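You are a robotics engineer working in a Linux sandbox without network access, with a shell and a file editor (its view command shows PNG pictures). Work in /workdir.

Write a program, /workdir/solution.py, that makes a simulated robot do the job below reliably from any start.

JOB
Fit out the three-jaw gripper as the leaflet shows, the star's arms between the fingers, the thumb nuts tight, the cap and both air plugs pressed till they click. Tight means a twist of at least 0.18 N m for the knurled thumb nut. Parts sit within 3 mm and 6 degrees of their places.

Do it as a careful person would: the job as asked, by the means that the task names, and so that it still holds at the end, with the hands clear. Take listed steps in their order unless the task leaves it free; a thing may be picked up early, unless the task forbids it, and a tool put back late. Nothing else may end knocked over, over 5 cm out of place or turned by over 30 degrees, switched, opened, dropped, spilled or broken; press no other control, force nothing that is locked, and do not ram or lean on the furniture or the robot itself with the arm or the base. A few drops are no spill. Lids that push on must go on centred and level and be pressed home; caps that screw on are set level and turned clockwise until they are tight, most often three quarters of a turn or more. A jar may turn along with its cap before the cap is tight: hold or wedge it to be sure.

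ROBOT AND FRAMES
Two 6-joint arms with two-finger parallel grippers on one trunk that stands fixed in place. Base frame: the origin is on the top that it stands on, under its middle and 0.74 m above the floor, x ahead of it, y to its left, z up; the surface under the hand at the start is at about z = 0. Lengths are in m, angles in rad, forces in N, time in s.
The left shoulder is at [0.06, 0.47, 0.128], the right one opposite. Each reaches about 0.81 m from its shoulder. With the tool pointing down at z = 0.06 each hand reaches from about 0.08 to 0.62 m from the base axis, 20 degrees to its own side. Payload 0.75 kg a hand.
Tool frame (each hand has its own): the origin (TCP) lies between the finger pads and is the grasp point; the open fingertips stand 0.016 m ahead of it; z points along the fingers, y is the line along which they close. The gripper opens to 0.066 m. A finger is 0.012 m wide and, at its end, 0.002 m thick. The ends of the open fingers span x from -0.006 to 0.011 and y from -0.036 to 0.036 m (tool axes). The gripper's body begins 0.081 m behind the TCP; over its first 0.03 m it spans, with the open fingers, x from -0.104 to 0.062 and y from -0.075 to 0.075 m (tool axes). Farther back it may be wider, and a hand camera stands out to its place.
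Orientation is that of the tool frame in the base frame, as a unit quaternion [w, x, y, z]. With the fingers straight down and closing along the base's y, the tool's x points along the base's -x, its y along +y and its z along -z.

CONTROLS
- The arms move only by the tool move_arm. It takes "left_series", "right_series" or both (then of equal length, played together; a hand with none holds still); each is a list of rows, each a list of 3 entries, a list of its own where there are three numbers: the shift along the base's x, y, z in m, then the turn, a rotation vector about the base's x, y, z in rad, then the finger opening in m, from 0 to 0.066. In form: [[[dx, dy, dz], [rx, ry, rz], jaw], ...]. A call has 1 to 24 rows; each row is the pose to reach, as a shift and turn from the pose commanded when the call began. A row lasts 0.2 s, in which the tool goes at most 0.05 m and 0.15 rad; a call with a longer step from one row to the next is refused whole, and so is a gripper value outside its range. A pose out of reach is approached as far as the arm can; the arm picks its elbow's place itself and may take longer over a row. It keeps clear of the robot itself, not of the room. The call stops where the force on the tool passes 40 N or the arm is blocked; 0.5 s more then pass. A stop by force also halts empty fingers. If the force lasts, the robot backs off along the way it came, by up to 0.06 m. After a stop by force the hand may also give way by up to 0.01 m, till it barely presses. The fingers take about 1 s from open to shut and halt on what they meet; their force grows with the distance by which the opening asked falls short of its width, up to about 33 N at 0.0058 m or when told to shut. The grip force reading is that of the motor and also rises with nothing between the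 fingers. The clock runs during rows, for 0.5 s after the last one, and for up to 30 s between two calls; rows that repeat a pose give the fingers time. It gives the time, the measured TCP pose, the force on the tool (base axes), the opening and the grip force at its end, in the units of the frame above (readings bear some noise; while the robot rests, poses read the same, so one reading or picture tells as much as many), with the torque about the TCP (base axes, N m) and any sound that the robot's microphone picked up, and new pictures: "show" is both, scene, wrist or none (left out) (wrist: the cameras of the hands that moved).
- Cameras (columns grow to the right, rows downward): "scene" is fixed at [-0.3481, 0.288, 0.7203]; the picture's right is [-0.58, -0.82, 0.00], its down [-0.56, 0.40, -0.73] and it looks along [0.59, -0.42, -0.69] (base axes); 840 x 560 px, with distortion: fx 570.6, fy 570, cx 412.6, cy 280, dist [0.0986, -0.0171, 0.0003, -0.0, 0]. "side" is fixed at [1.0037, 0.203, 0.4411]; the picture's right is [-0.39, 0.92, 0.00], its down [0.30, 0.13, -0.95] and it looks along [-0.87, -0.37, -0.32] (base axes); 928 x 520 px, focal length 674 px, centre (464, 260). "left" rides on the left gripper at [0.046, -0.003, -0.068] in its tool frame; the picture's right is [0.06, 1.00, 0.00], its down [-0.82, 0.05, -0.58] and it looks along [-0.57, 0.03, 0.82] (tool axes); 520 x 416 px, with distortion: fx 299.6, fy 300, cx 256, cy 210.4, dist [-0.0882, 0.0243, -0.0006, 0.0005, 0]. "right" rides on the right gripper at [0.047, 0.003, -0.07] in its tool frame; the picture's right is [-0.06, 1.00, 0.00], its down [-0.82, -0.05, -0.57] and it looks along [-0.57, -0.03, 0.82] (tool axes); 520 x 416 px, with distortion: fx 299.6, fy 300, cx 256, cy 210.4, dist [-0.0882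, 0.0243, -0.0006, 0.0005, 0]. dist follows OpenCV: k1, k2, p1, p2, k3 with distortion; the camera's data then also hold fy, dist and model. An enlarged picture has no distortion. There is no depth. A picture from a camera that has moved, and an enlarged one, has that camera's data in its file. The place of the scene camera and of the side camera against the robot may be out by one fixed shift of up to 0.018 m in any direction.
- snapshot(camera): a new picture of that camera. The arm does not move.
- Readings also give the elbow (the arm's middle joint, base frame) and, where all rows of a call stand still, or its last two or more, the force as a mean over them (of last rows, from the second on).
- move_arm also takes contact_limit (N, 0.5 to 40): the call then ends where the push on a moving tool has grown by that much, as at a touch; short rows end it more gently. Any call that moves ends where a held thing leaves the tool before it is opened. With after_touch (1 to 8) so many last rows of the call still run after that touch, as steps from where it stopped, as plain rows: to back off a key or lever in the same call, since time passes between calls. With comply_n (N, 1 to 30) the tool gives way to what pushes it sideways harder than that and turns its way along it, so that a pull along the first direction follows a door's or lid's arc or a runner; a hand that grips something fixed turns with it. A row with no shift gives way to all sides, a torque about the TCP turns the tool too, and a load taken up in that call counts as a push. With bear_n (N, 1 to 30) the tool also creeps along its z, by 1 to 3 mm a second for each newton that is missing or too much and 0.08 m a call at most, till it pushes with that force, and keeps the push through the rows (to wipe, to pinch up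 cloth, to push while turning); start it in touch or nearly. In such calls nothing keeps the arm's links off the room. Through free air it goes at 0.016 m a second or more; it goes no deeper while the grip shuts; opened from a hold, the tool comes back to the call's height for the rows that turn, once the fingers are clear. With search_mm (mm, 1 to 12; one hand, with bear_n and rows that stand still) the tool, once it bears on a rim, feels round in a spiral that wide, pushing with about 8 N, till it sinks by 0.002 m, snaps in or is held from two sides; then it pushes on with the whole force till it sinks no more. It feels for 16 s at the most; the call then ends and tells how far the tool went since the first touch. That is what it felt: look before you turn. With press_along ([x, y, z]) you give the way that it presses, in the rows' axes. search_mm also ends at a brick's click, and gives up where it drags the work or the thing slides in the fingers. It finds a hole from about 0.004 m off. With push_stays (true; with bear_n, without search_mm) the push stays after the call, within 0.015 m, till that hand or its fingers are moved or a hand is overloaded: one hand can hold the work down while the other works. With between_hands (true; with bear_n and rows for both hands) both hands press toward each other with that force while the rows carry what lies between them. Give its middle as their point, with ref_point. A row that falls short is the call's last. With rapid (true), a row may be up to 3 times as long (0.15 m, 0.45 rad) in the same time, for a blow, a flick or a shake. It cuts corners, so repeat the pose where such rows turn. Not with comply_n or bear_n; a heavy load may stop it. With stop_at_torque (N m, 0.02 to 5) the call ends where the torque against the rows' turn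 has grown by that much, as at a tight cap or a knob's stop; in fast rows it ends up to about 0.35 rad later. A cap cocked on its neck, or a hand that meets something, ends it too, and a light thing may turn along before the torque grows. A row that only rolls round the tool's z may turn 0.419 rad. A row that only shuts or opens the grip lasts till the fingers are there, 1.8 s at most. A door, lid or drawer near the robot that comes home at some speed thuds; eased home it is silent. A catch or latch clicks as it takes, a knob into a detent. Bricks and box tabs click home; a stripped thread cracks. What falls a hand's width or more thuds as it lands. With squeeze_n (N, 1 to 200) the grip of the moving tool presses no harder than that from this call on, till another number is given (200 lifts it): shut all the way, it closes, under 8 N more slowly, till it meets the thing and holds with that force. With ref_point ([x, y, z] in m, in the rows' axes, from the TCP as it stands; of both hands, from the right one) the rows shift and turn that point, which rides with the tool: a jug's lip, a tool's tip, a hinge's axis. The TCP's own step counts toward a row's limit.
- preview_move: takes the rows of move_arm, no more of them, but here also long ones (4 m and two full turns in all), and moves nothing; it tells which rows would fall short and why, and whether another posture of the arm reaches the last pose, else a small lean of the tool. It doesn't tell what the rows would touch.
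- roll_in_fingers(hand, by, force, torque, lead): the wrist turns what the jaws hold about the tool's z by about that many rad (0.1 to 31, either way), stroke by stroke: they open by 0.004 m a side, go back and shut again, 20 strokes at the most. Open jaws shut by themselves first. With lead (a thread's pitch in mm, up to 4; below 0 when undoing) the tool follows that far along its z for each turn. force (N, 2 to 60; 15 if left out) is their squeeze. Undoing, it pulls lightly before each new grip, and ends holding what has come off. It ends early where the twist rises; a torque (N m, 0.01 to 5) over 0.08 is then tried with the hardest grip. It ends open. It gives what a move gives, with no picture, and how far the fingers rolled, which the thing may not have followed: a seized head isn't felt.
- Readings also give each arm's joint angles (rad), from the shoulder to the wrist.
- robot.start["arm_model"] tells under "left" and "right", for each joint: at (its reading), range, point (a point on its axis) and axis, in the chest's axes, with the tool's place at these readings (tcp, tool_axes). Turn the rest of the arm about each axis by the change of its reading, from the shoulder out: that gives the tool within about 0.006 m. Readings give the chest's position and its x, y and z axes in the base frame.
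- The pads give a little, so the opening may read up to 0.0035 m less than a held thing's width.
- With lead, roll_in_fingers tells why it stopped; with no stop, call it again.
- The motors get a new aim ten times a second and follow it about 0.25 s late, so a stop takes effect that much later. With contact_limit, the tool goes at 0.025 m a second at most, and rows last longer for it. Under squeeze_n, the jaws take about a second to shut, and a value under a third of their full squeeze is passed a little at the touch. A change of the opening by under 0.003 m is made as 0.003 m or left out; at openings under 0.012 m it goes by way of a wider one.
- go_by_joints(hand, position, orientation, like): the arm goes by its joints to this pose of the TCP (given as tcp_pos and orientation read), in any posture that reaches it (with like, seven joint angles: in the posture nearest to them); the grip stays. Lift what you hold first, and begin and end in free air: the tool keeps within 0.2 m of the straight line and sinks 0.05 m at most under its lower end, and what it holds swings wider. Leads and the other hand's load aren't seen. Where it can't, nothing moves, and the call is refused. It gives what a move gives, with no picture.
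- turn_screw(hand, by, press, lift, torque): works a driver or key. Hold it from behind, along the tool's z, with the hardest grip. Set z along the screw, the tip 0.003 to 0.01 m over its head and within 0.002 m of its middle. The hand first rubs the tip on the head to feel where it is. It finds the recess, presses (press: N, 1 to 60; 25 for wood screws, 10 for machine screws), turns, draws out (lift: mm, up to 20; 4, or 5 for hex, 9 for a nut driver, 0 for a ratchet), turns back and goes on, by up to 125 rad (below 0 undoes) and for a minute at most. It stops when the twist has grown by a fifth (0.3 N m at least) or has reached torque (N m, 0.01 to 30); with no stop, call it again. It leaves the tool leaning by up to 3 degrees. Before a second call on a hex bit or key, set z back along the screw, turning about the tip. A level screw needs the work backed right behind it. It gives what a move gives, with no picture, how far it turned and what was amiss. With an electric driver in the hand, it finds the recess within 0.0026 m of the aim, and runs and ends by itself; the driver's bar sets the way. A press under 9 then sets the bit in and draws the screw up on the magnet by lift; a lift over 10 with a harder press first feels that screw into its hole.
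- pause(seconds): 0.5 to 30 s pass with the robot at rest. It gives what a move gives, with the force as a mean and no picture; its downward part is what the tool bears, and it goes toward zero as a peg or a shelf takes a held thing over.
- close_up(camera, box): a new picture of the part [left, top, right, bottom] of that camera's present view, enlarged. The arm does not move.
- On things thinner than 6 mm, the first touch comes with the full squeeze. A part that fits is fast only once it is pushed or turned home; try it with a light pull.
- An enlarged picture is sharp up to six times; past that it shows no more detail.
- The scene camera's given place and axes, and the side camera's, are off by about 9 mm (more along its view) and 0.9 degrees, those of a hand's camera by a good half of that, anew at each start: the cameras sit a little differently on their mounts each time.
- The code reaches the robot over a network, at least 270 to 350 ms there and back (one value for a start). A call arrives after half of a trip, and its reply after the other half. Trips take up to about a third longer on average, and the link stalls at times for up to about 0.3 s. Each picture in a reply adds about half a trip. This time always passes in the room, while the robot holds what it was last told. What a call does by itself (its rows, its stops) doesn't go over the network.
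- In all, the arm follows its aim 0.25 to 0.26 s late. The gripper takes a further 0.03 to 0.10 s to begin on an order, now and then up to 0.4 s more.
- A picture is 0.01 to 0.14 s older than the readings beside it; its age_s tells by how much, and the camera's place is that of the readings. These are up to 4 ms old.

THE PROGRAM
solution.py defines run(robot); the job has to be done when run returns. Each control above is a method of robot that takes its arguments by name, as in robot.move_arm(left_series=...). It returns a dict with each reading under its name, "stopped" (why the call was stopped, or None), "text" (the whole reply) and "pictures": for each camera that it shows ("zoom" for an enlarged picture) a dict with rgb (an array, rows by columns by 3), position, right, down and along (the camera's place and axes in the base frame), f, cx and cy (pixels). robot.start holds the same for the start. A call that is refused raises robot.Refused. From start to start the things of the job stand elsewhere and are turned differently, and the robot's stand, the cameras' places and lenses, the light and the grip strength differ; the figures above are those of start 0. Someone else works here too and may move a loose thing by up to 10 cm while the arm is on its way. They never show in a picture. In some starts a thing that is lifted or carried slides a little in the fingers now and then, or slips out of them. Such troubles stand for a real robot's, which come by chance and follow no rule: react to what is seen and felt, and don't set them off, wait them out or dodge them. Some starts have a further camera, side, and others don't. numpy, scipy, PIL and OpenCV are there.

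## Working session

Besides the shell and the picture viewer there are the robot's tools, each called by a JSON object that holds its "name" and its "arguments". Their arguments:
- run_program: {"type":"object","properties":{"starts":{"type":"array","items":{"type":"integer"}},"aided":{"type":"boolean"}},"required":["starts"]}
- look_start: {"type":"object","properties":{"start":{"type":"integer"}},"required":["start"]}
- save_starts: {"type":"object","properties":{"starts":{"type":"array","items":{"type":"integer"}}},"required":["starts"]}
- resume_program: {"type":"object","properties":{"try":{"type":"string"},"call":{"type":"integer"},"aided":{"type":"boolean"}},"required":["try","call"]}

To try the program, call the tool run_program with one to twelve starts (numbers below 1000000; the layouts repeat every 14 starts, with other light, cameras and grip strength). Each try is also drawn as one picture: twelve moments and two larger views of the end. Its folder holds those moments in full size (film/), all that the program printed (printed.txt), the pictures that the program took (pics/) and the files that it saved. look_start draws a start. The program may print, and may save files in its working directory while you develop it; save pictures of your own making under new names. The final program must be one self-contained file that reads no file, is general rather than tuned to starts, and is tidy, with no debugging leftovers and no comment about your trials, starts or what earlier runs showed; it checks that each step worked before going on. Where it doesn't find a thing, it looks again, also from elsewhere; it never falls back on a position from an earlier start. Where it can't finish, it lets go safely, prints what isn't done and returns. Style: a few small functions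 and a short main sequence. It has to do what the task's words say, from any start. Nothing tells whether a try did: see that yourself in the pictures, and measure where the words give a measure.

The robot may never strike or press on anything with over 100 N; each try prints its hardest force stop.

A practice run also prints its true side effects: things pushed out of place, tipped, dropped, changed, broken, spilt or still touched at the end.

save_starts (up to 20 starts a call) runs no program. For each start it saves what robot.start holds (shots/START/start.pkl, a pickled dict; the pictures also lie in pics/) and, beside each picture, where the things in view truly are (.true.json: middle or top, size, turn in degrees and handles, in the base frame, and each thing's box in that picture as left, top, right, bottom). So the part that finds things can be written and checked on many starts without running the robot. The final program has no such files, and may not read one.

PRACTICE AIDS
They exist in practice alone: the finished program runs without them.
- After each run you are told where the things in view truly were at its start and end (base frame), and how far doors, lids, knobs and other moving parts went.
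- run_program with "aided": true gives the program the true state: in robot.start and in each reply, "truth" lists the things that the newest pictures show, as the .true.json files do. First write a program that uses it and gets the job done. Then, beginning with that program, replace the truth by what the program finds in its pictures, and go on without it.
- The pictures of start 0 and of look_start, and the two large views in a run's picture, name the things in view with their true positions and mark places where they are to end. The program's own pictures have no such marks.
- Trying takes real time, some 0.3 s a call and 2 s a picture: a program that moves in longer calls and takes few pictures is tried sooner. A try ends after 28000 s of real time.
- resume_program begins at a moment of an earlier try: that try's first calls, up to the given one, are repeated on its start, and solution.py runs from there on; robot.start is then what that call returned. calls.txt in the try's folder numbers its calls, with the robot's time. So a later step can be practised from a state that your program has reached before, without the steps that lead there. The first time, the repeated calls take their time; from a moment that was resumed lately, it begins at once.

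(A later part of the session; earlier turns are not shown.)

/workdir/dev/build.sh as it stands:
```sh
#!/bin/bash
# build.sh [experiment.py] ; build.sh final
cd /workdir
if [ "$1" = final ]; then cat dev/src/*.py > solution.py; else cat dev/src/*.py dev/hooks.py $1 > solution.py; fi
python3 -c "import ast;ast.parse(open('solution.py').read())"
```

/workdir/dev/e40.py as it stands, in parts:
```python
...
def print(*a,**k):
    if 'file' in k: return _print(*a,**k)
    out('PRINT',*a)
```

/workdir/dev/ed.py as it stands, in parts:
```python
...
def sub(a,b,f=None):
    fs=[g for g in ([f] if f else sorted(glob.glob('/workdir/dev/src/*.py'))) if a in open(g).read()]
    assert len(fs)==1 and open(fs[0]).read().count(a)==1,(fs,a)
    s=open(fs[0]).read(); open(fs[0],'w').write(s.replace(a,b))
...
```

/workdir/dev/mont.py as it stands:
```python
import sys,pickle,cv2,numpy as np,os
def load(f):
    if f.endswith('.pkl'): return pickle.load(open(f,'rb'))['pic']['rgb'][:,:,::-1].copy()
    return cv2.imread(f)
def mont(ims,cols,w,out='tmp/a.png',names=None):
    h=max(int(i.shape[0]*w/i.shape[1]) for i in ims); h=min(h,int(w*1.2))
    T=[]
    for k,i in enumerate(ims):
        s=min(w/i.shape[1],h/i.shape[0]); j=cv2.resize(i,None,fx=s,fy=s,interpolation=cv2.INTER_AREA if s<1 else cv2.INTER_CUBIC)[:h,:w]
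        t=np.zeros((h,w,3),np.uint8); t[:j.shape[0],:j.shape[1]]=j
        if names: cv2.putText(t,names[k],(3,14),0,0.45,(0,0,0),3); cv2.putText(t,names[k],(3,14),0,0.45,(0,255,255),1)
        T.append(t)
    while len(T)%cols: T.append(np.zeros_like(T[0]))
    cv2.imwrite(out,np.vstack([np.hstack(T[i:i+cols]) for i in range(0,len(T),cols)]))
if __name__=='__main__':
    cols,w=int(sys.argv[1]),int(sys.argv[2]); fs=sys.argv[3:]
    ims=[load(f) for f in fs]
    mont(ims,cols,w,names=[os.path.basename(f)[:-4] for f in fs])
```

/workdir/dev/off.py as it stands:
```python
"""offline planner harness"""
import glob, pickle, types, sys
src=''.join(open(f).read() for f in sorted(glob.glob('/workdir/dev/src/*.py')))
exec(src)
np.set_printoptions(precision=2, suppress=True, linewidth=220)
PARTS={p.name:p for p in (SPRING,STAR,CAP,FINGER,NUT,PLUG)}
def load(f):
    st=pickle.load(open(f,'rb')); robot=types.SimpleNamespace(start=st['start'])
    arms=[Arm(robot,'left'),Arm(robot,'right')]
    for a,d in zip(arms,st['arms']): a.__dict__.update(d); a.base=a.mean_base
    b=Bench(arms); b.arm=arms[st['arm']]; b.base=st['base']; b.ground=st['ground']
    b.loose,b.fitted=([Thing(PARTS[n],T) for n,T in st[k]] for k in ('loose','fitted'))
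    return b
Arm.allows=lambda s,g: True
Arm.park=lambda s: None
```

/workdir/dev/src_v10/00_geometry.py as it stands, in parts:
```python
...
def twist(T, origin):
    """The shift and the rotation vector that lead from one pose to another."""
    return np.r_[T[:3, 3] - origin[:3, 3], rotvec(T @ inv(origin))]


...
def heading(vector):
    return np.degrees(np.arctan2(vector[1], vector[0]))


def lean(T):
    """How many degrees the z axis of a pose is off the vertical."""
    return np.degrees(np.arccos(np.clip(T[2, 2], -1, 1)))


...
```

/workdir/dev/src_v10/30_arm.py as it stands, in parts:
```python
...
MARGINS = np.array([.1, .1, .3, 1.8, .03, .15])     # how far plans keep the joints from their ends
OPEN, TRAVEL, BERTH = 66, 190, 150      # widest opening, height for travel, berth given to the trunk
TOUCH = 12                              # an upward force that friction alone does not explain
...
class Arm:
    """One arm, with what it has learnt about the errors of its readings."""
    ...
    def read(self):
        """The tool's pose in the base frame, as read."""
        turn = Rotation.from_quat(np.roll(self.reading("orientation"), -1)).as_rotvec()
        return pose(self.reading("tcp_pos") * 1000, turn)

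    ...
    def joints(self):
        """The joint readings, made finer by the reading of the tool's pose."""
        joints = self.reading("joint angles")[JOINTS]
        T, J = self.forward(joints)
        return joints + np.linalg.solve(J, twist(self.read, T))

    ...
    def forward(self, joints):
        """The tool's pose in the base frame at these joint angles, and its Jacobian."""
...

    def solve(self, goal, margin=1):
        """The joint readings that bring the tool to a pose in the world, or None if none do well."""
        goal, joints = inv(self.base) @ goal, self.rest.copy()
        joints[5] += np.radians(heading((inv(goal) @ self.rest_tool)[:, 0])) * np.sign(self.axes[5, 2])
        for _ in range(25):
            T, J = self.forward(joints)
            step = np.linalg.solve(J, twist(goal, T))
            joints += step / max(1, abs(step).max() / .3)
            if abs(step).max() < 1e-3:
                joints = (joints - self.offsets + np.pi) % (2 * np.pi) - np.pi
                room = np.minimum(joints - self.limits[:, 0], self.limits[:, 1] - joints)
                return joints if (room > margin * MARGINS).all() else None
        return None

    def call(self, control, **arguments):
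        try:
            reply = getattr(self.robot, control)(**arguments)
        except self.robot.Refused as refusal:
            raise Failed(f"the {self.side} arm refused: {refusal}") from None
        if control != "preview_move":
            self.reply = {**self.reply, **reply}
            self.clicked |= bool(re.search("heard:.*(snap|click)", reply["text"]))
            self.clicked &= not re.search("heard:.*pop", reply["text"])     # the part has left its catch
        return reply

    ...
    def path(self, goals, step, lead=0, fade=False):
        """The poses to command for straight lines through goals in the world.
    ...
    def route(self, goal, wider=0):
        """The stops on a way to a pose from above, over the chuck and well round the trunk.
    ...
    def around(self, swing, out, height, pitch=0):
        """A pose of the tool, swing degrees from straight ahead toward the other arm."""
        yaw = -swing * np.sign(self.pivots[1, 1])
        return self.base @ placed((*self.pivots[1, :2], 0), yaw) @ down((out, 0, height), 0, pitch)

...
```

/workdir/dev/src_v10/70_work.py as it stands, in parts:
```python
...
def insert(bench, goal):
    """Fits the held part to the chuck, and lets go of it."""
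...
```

```bash
cd /workdir; cat > dev/t224.py <<'EOF'
exec(open('/workdir/dev/off.py').read())
for f in sorted(glob.glob('/workdir/shots/*/start.pkl'),key=lambda s:int(s.split('/')[-2])):
    st=pickle.load(open(f,'rb')); r=types.SimpleNamespace(start=st)
    for side in ('right',):
        a=Arm(r,side); print(f.split('/')[-2],side,'rest',a.rest,'tcp',a.read[:3,3].round(),'sol',a.solve(a.around(25,230,230),.3), 'ax5',a.axes[5])
print(a.limits, a.pivots, a.axes, st['right_joint angles'], st['left_joint angles'], st['left_tcp_pos'],st['right_orientation'],st['left_orientation'], st['arm_model']['right'])
EOF
python dev/t224.py
```

```text
0 right rest [0.88 0.18 1.16 0.   1.81 0.88] tcp [ 317. -158.  279.] sol [ 0.44 -0.43  1.98 -0.    1.58 -0.  ] ax5 [-0.01 -0.01 -1.  ]
1 right rest [0.9  0.32 0.96 0.   1.87 0.9 ] tcp [ 331. -126.  278.] sol [ 0.44 -0.43  1.98  0.    1.58 -0.  ] ax5 [-0.01 -0.01 -1.  ]
2 right rest [1.05 0.32 0.84 0.   1.99 1.05] tcp [ 272. -102.  312.] sol [ 0.44 -0.43  1.98  0.    1.58 -0.  ] ax5 [-0.01 -0.01 -1.  ]
3 right rest [1.09 0.77 0.2  0.   2.19 1.09] tcp [289. -32. 270.] sol [ 0.44 -0.43  1.98 -0.    1.58 -0.  ] ax5 [-0.01 -0.02 -1.  ]
4 right rest [ 0.   -0.33  1.58 -0.    1.9  -0.  ] tcp [ 301. -470.  326.] sol [ 0.44 -0.43  1.98 -0.    1.58 -0.  ] ax5 [-0.01 -0.   -1.  ]
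5 right rest [ 0.   -0.34  1.58  0.    1.9   0.  ] tcp [ 301. -470.  326.] sol [ 0.44 -0.43  1.98  0.    1.59 -0.  ] ax5 [-0.01  0.   -1.  ]
6 right rest [1.07 0.46 0.75 0.   1.95 1.07] tcp [283. -63. 278.] sol [ 0.44 -0.43  1.98  0.    1.58 -0.  ] ax5 [-0.01 -0.01 -1.  ]
7 right rest [1.09 0.67 0.37 0.   2.11 1.08] tcp [288. -37. 277.] sol [ 0.44 -0.43  1.98  0.    1.59 -0.  ] ax5 [-0.01 -0.01 -1.  ]
8 right rest [ 0.9   0.31  0.99 -0.    1.86  0.9 ] tcp [ 329. -130.  278.] sol [ 0.44 -0.43  1.98  0.    1.59 -0.  ] ax5 [-0.01 -0.01 -1.  ]
9 right rest [-0.   -0.34  1.58  0.    1.9  -0.  ] tcp [ 301. -470.  326.] sol [ 0.44 -0.43  1.98  0.    1.59 -0.  ] ax5 [-0.01  0.   -1.  ]
10 right rest [0.88 0.17 1.19 0.   1.8  0.88] tcp [ 315. -163.  278.] sol [ 0.44 -0.43  1.98 -0.    1.58 -0.  ] ax5 [-0.01 -0.01 -1.  ]
11 right rest [ 0.   -0.34  1.58 -0.    1.9  -0.  ] tcp [ 300. -470.  326.] sol [ 0.44 -0.43  1.98 -0.    1.58 -0.  ] ax5 [-0.01 -0.   -1.  ]
12 right rest [1.09 0.7  0.32 0.   2.14 1.09] tcp [288. -35. 277.] sol [ 0.44 -0.43  1.98 -0.    1.58 -0.  ] ax5 [-0.01 -0.01 -1.  ]
13 right rest [ 0.   -0.34  1.58 -0.    1.9  -0.  ] tcp [ 300. -470.  327.] sol [ 0.44 -0.43  1.98 -0.    1.58 -0.  ] ax5 [-0.01 -0.   -1.  ]
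100 right rest [1.04 0.26 0.92 0.   1.97 1.04] tcp [ 267. -115.  316.] sol [ 0.44 -0.43  1.98  0.    1.58 -0.  ] ax5 [-0.01 -0.01 -1.  ]
101 right rest [ 0.   -0.34  1.58 -0.    1.9   0.  ] tcp [ 300. -470.  326.] sol [ 0.44 -0.43  1.98  0.    1.58 -0.  ] ax5 [-0.01 -0.   -1.  ]
102 right rest [ 0.   -0.33  1.58 -0.    1.9  -0.  ] tcp [ 301. -470.  326.] sol [ 0.44 -0.43  1.98 -0.    1.58 -0.  ] ax5 [-0.01 -0.   -1.  ]
103 right rest [ 0.   -0.34  1.58  0.    1.9   0.  ] tcp [ 300. -470.  326.] sol [ 0.44 -0.43  1.98 -0.    1.58 -0.  ] ax5 [-0.01  0.   -1.  ]
104 right rest [1.07 0.43 0.79 0.   1.93 1.06] tcp [282. -68. 278.] sol [ 0.44 -0.43  1.98  0.    1.59 -0.  ] ax5 [-0.01 -0.01 -1.  ]
105 right rest [1.07 0.47 0.74 0.   1.95 1.07] tcp [283. -62. 277.] sol [ 0.44 -0.43  1.98 -0.    1.58 -0.  ] ax5 [-0.01 -0.01 -1.  ]
106 right rest [ 0.87  0.09  1.29 -0.    1.77  0.87] tcp [ 305. -181.  278.] sol [ 0.44 -0.43  1.98 -0.    1.58 -0.  ] ax5 [-0.01 -0.01 -1.  ]
107 right rest [-0.   -0.34  1.58  0.    1.9  -0.  ] tcp [ 301. -470.  326.] sol [ 0.44 -0.43  1.98 -0.    1.58 -0.  ] ax5 [-0.01  0.   -1.  ]
108 right rest [0.87 0.14 1.22 0.   1.79 0.87] tcp [ 311. -169.  278.] sol [ 0.44 -0.43  1.98  0.    1.58 -0.  ] ax5 [-0.01 -0.01 -1.  ]
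109 right rest [1.07 0.51 0.67 0.   1.98 1.07] tcp [285. -55. 277.] sol [ 0.44 -0.43  1.98 -0.    1.58 -0.  ] ax5 [-0.01 -0.01 -1.  ]
110 right rest [ 0.   -0.34  1.58  0.    1.9   0.  ] tcp [ 300. -470.  326.] sol [ 0.44 -0.43  1.98 -0.    1.58 -0.  ] ax5 [-0.01  0.   -1.  ]
111 right rest [ 0.   -0.34  1.58 -0.    1.9  -0.  ] tcp [ 300. -470.  327.] sol [ 0.44 -0.43  1.98 -0.    1.58 -0.  ] ax5 [-0.01 -0.   -1.  ]
112 right rest [0.89 0.21 1.12 0.   1.81 0.88] tcp [ 321. -151.  278.] sol [ 0.44 -0.43  1.98  0.    1.58 -0.  ] ax5 [-0.01 -0.01 -1.  ]
113 right rest [1.06 0.36 0.91 0.   1.88 1.06] tcp [278. -82. 278.] sol [ 0.44 -0.43  1.98  0.    1.59 -0.  ] ax5 [-0.01 -0.01 -1.  ]
114 right rest [1.06 0.33 0.95 0.   1.87 1.06] tcp [276. -88. 278.] sol [ 0.44 -0.43  1.98  0.    1.58 -0.  ] ax5 [-0.01 -0.01 -1.  ]
115 right rest [ 0.   -0.34  1.59 -0.    1.9   0.  ] tcp [ 300. -470.  326.] sol [ 0.44 -0.43  1.98 -0.    1.59 -0.  ] ax5 [-0.01 -0.   -1.  ]
116 right rest [ 0.   -0.33  1.58 -0.    1.9  -0.  ] tcp [ 301. -470.  326.] sol [ 0.44 -0.43  1.98  0.    1.58 -0.  ] ax5 [-0.01 -0.   -1.  ]
117 right rest [ 0.   -0.34  1.58  0.    1.9   0.  ] tcp [ 300. -470.  326.] sol [ 0.44 -0.43  1.98 -0.    1.58 -0.  ] ax5 [-0.01  0.   -1.  ]
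118 right rest [1.07 0.48 0.72 0.   1.96 1.07] tcp [284. -60. 278.] sol [ 0.44 -0.43  1.98  0.    1.59 -0.  ] ax5 [-0.01 -0.01 -1.  ]
119 right rest [1.08 0.54 0.62 0.   2.   1.07] tcp [286. -51. 277.] sol [ 0.44 -0.43  1.98  0.    1.59 -0.  ] ax5 [-0.01 -0.01 -1.  ]
236 right rest [1.09 0.78 0.19 0.   2.2  1.09] tcp [289. -32. 270.] sol None ax5 [-0.01 -0.02 -1.  ]
[[-3.05  3.05]
 [-1.82  1.22]
 [ 0.03  3.11]
 [-3.05  3.05]
 [-1.83  2.2 ]
 [-3.05  3.05]] [[  59.9 -470.    80.1]
 [  59.9 -470.   128.1]
 [ 177.2 -246.   300.3]
 [ 253.6  -99.9  413.5]
 [ 291.9  -26.9  470. ]
 [ 290.5  -29.5  365.3]] [[ 0.    0.    1.  ]
 [-0.89  0.46  0.  ]
 [-0.89  0.46  0.  ]
 [ 0.38  0.73  0.57]
 [-0.89  0.46  0.  ]
 [-0.01 -0.02 -1.  ]] [1.089, 0.777, 0.0, 0.192, 0.0, 2.201, 1.087] [0.654, -0.087, 0.0, 1.501, 0.0, 1.737, 0.653] [0.32, 0.2703, 0.2792] [-0.006, 0.0, 1.0, -0.012] [-0.003, 0.001, 1.0, 0.004] {'at': [1.08856, 0.77702, 0.0, 0.19234, 0.00035, 2.20016, 1.08664], 'range': [[-3.05433, 3.05433], [-1.81514, 1.22173], [0.0, 0.0], [0.03491, 3.10669], [-3.05433, 3.05433], [-1.8326, 2.19911], [-3.05433, 3.05433]], 'point': [[0.06, -0.47, -0.048], [0.06, -0.47, 0.0], [0.06, -0.47, 0.0], [0.1773, -0.246, 0.1722], [0.2537, -0.0999, 0.2854], [0.292, -0.0269, 0.3419], [0.2906, -0.0295, 0.2372]], 'axis': [[0.0, 0.0, 1.0], [-0.8859, 0.4638, 0.0], [0.0, 0.0, 0.0], [-0.8859, 0.4638, 0.0], [0.3824, 0.7305, 0.5658], [-0.886, 0.4637, 0.0002], [-0.0131, -0.0246, -0.9996]], 'slides': [False, False, False, False, False, False, False], 'tcp': [0.2894, -0.0318, 0.1423], 'tool_axes': [[-0.9999, -0.0011, 0.0124], [-0.0014, 0.9997, -0.0246], [-0.0123, -0.0246, -0.9996]]}
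```

```bash
cd /workdir/dev; cat > p_tmp.py <<'EOF'
from ed import *
sub('''OPEN, TRAVEL, BERTH =''','''BENT = np.array([0, 0, 1.5, 0, 1.64, 0])            # a posture with the elbow bent and the tool down
OPEN, TRAVEL, BERTH =''')
sub('''        goal, joints = inv(self.base) @ goal, self.rest.copy()
        joints[5] += np.radians(heading((inv(goal) @ self.rest_tool)[:, 0])) * np.sign(self.axes[5, 2])
''','''        goal, joints, ways = inv(self.base) @ goal, BENT.copy(), np.sign(self.axes[:, 2])
        joints[0] = ways[0] * np.radians(heading(goal[:3, 3] - self.pivots[0]))
        joints[5] = ways[5] * np.radians(heading((inv(goal) @ self.forward(joints)[0])[:, 0]))
''')
EOF
python p_tmp.py
cat > t225.py <<'EOF'
exec(open('/workdir/dev/off.py').read())
import time,collections,textwrap
src=open('/workdir/dev/src_v10/30_arm.py').read(); a=src.index('    def solve'); ns=dict(globals()); exec(textwrap.dedent(src[a:src.index('    def call')]),ns); old=ns['solve']
rng=np.random.default_rng(0)
for s in (0,4,3,12,7,236):
    st=pickle.load(open(f'/workdir/shots/{s}/start.pkl','rb')); r=types.SimpleNamespace(start=st)
    for side in ('left','right'):
        a=Arm(r,side); c=collections.Counter(); t=[0,0]
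        for i in range(1500):
            q=rng.uniform([-.5,-1,.35,-1.2,-.5,-2.9],[2.1,1.1,2.7,1.2,2.15,2.9]); G=a.forward(q)[0]
            if 180-lean(G)>55 or not 0<G[2,3]<330: continue
            t0=time.time(); o=old(a,G); t1=time.time(); n=a.solve(G); t[0]+=t1-t0; t[1]+=time.time()-t1
            c['both' if o is not None and n is not None and abs(o-n).max()<.01 else 'differ' if o is not None and n is not None else 'old only' if o is not None else 'new only' if n is not None else 'none']+=1
            if o is not None and n is None: print('   old only',q,o)
        print(s,side,'elbow %.2f'%a.rest[2],dict(c),np.round(t,2),a.solve(a.around(25,230,230)))
EOF
python t225.py
```

```text
   old only [ 2.    0.01  2.69  0.55 -0.36  2.54] [ 2.    0.01  2.69  0.55 -0.36  2.54]
0 left elbow 0.88 {'both': 288, 'none': 7, 'new only': 1, 'old only': 1} [0.47 0.4 ] [ 0.44 -0.43  1.98  0.    1.58 -0.  ]
0 right elbow 1.16 {'both': 300, 'none': 4, 'new only': 3} [0.47 0.44] [ 0.44 -0.43  1.98 -0.    1.58 -0.  ]
   old only [ 0.84 -0.03  2.49  1.08 -0.    0.23] [ 0.84 -0.03  2.49  1.08 -0.    0.23]
4 left elbow 1.46 {'both': 295, 'old only': 1, 'none': 8} [0.45 0.43] [ 0.44 -0.43  1.98  0.    1.58 -0.  ]
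4 right elbow 1.58 {'both': 269, 'none': 7, 'new only': 1} [0.46 0.38] [ 0.44 -0.43  1.98 -0.    1.58 -0.  ]
   old only [ 2.    0.56  1.71  0.87 -0.13  2.39] [ 2.    0.56  1.71  0.87 -0.13  2.39]
   old only [ 2.04  0.34  2.21  0.76 -0.35 -1.19] [ 2.04  0.34  2.21  0.76 -0.35 -1.19]
   old only [ 0.38 -0.02  2.67  0.39 -0.25 -2.31] [ 0.38 -0.02  2.67  0.39 -0.25 -2.31]
3 left elbow 1.59 {'both': 285, 'new only': 2, 'old only': 3, 'none': 5} [0.44 0.4 ] [ 0.44 -0.43  1.98 -0.    1.58 -0.  ]
   old only [ 2.03  0.31  2.1   0.75 -0.13  2.33] [ 2.03  0.31  2.1   0.75 -0.13  2.33]
   old only [-0.24  0.05  2.57 -0.66 -0.41 -1.09] [-0.24  0.05  2.57 -0.66 -0.41 -1.09]
3 right elbow 0.20 {'both': 278, 'none': 8, 'new only': 2, 'old only': 2} [0.6 0.4] [ 0.44 -0.43  1.98 -0.    1.58 -0.  ]
   old only [ 1.84  0.33  2.18  0.45 -0.16  0.9 ] [ 1.84  0.33  2.18  0.45 -0.16  0.9 ]
   old only [-0.1   0.64  1.66 -0.89 -0.1  -2.22] [-0.1   0.64  1.66 -0.89 -0.1  -2.22]
12 left elbow 1.62 {'both': 277, 'old only': 2, 'none': 7} [0.43 0.42] [ 0.44 -0.43  1.98  0.    1.58 -0.  ]
   old only [-0.36  0.3   2.16 -0.93 -0.16  1.71] [-0.36  0.3   2.16 -0.93 -0.16  1.71]
12 right elbow 0.32 {'both': 270, 'new only': 2, 'old only': 1, 'none': 3} [0.53 0.37] [ 0.44 -0.43  1.98 -0.    1.58 -0.  ]
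7 left elbow 1.17 {'both': 249, 'none': 6, 'new only': 2} [0.4  0.36] [ 0.44 -0.43  1.98 -0.    1.59 -0.  ]
   old only [ 1.64  0.14  2.26  0.39 -0.22 -1.18] [ 1.64  0.14  2.26  0.39 -0.22 -1.18]
   old only [ 1.94 -0.11  2.67  1.16 -0.    1.01] [ 1.94 -0.11  2.67  1.16 -0.    1.01]
   old only [-0.46 -0.04  2.56 -0.7  -0.37  2.18] [-0.46 -0.04  2.56 -0.7  -0.37  2.18]
7 right elbow 0.37 {'both': 274, 'none': 8, 'new only': 1, 'old only': 3} [0.55 0.4 ] [ 0.44 -0.43  1.98  0.    1.59 -0.  ]
236 left elbow 1.50 {'both': 260, 'new only': 3, 'none': 1} [0.38 0.36] [ 0.44 -0.43  1.98 -0.    1.58 -0.  ]
236 right elbow 0.19 {'new only': 261, 'none': 7, 'both': 1} [0.68 0.4 ] [ 0.44 -0.43  1.98  0.    1.58 -0.  ]
```

{"name": "save_starts", "arguments": {"starts": [300,301,302,303,304,305,306,307,308,309,310,311,312,313,314,315,316,317,318,319]}}

```text
shots/300: start.pkl, pics/000_scene.true.json, pics/000_right.true.json, pics/000_left.true.json, pics/000_side.true.json
shots/301: start.pkl, pics/000_scene.true.json, pics/000_right.true.json, pics/000_left.true.json, pics/000_side.true.json
shots/302: start.pkl, pics/000_scene.true.json, pics/000_right.true.json, pics/000_left.true.json, pics/000_side.true.json
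shots/303: start.pkl, pics/000_scene.true.json, pics/000_right.true.json, pics/000_left.true.json, pics/000_side.true.json
shots/304: start.pkl, pics/000_scene.true.json, pics/000_right.true.json, pics/000_left.true.json, pics/000_side.true.json
shots/305: start.pkl, pics/000_scene.true.json, pics/000_right.true.json, pics/000_left.true.json, pics/000_side.true.json
shots/306: start.pkl, pics/000_scene.true.json, pics/000_right.true.json, pics/000_left.true.json, pics/000_side.true.json
shots/307: start.pkl, pics/000_scene.true.json, pics/000_right.true.json, pics/000_left.true.json, pics/000_side.true.json
shots/308: start.pkl, pics/000_scene.true.json, pics/000_right.true.json, pics/000_left.true.json, pics/000_side.true.json
shots/309: start.pkl, pics/000_scene.true.json, pics/000_right.true.json, pics/000_left.true.json, pics/000_side.true.json
shots/310: start.pkl, pics/000_scene.true.json, pics/000_right.true.json, pics/000_left.true.json, pics/000_side.true.json
shots/311: start.pkl, pics/000_scene.true.json, pics/000_right.true.json, pics/000_left.true.json, pics/000_side.true.json
shots/312: start.pkl, pics/000_scene.true.json, pics/000_right.true.json, pics/000_left.true.json, pics/000_side.true.json
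shots/313: start.pkl, pics/000_scene.true.json, pics/000_right.true.json, pics/000_left.true.json, pics/000_side.true.json
shots/314: start.pkl, pics/000_scene.true.json, pics/000_right.true.json, pics/000_left.true.json, pics/000_side.true.json
shots/315: start.pkl, pics/000_scene.true.json, pics/000_right.true.json, pics/000_left.true.json, pics/000_side.true.json
shots/316: start.pkl, pics/000_scene.true.json, pics/000_right.true.json, pics/000_left.true.json, pics/000_side.true.json
shots/317: start.pkl, pics/000_scene.true.json, pics/000_right.true.json, pics/000_left.true.json, pics/000_side.true.json
shots/318: start.pkl, pics/000_scene.true.json, pics/000_right.true.json, pics/000_left.true.json, pics/000_side.true.json
shots/319: start.pkl, pics/000_scene.true.json, pics/000_right.true.json, pics/000_left.true.json, pics/000_side.true.json
```

```bash
cd /workdir; cat > dev/t226.py <<'EOF'
exec(open('/workdir/dev/off.py').read())
R=[]
for f in sorted(glob.glob('/workdir/shots/*/start.pkl'),key=lambda s:int(s.split('/')[-2])):
    st=pickle.load(open(f,'rb')); r=types.SimpleNamespace(start=st)
    for side,g in (('right',(25,230,230)),('left',(25,230,200,15))):
        a=Arm(r,side); aims=[a.aim]+a.path(a.route(a.around(*g)),35,0,True)
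        d=np.array([twist(y,x) for x,y in zip(aims,aims[1:])]); z=np.array([T[2,3] for T in aims])
        R.append((int(f.split('/')[-2]),side,*a.rest,norm(d[:,:3],axis=1).max(),norm(d[:,3:],axis=1).max(),z.min(),norm(twist(aims[-1],a.around(*g))[:3]),*a.read[:3,3]))
for side in ('left','right'):
    A=np.array([r[2:] for r in R if r[1]==side]); print(side,len(A)); print(A.min(0)); print(A.max(0))
print(sorted((round(r[4],2),r[0],r[1]) for r in R)[:10])
EOF
python dev/t226.py; python - <<'EOF'
import glob,sys
sys.path.insert(0,'/workdir/dev')
from mont import *
f=sorted(glob.glob('/workdir/runs/041_start246/pics/*.png'),key=lambda s:int(s.split('/')[-1].split('_')[0]))
g=[x for x in f if 66<int(x.split('/')[-1].split('_')[0])<175 and 'zoom' in x][:16]+f[-4:]
mont([load(x) for x in g],5,300,'/workdir/tmp/a.png',[x.split('/')[-1] for x in g])
EOF
```

```text
left 55
[  0.28  -0.42   0.66  -0.     1.73   0.28  13.     0.02 200.     0.   257.1   54.8  277.5 ]
[  1.07   0.51   1.7    0.     2.04   1.07  16.93   0.06 200.     0.   388.3  387.4  368.3 ]
right 55
[  -0.     -0.34    0.19   -0.      1.75   -0.     13.43    0.01  230.      0.    266.6  -470.2   270.3 ]
[  1.09   0.78   1.59   0.     2.2    1.09  25.69   0.11 230.     0.   330.7  -31.8  326.6 ]
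[(np.float64(0.19), 236, 'right'), (np.float64(0.2), 3, 'right'), (np.float64(0.32), 12, 'right'), (np.float64(0.34), 306, 'right'), (np.float64(0.37), 7, 'right'), (np.float64(0.44), 307, 'right'), (np.float64(0.6), 301, 'right'), (np.float64(0.62), 119, 'right'), (np.float64(0.66), 112, 'left'), (np.float64(0.67), 109, 'right')]
```

View /workdir/tmp/a.png

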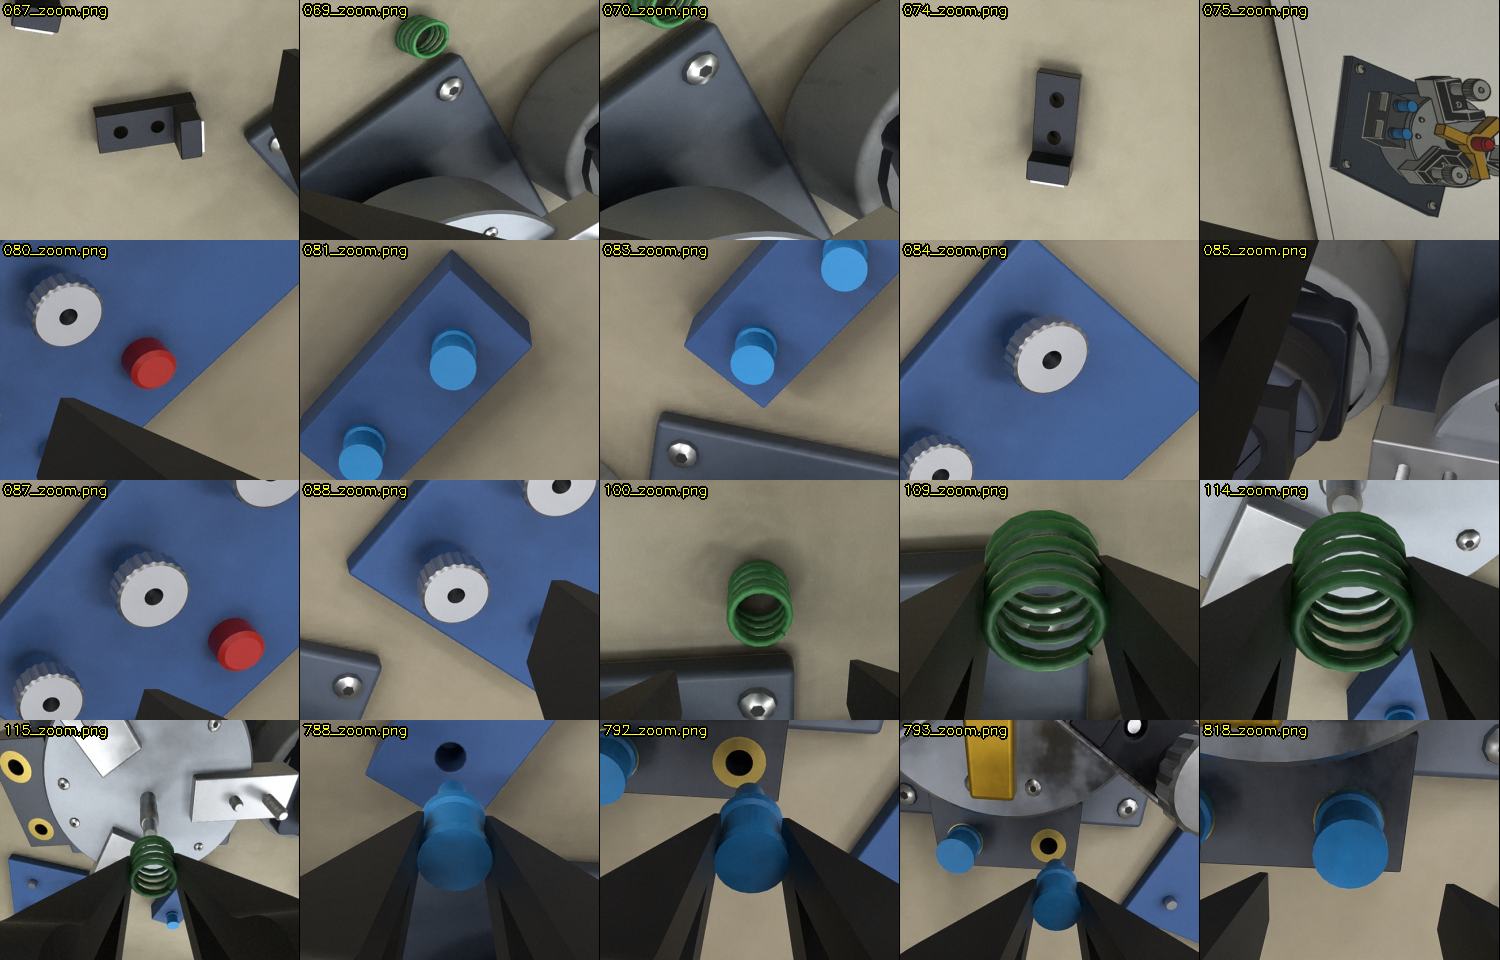

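```bash
cd /workdir; python - <<'EOF'
import glob,sys
sys.path.insert(0,'/workdir/dev')
from mont import *
f=sorted(glob.glob('/workdir/runs/041_start246/pics/*.png'),key=lambda s:int(s.split('/')[-1].split('_')[0]))
g=[x for x in f if 115<int(x.split('/')[-1].split('_')[0])<260 and 'zoom' in x][:10]
mont([load(x) for x in g],5,260,'/workdir/tmp/a.png',[x.split('/')[-1] for x in g])
EOF
dev/build.sh final; awk 'length>110{print FILENAME": "FNR}' solution.py; diff solution.py dev/final_v10.py; cp solution.py dev/final_v11.py; cp -r dev/src dev/src_v11
```

```text
456d455
< BENT = np.array([0, 0, 1.5, 0, 1.64, 0])            # a posture with the elbow bent and the tool down
537,539c536,537
<         goal, joints, ways = inv(self.base) @ goal, BENT.copy(), np.sign(self.axes[:, 2])
<         joints[0] = ways[0] * np.radians(heading(goal[:3, 3] - self.pivots[0]))
<         joints[5] = ways[5] * np.radians(heading((inv(goal) @ self.forward(joints)[0])[:, 0]))
---
>         goal, joints = inv(self.base) @ goal, self.rest.copy()
>         joints[5] += np.radians(heading((inv(goal) @ self.rest_tool)[:, 0])) * np.sign(self.axes[5, 2])
```

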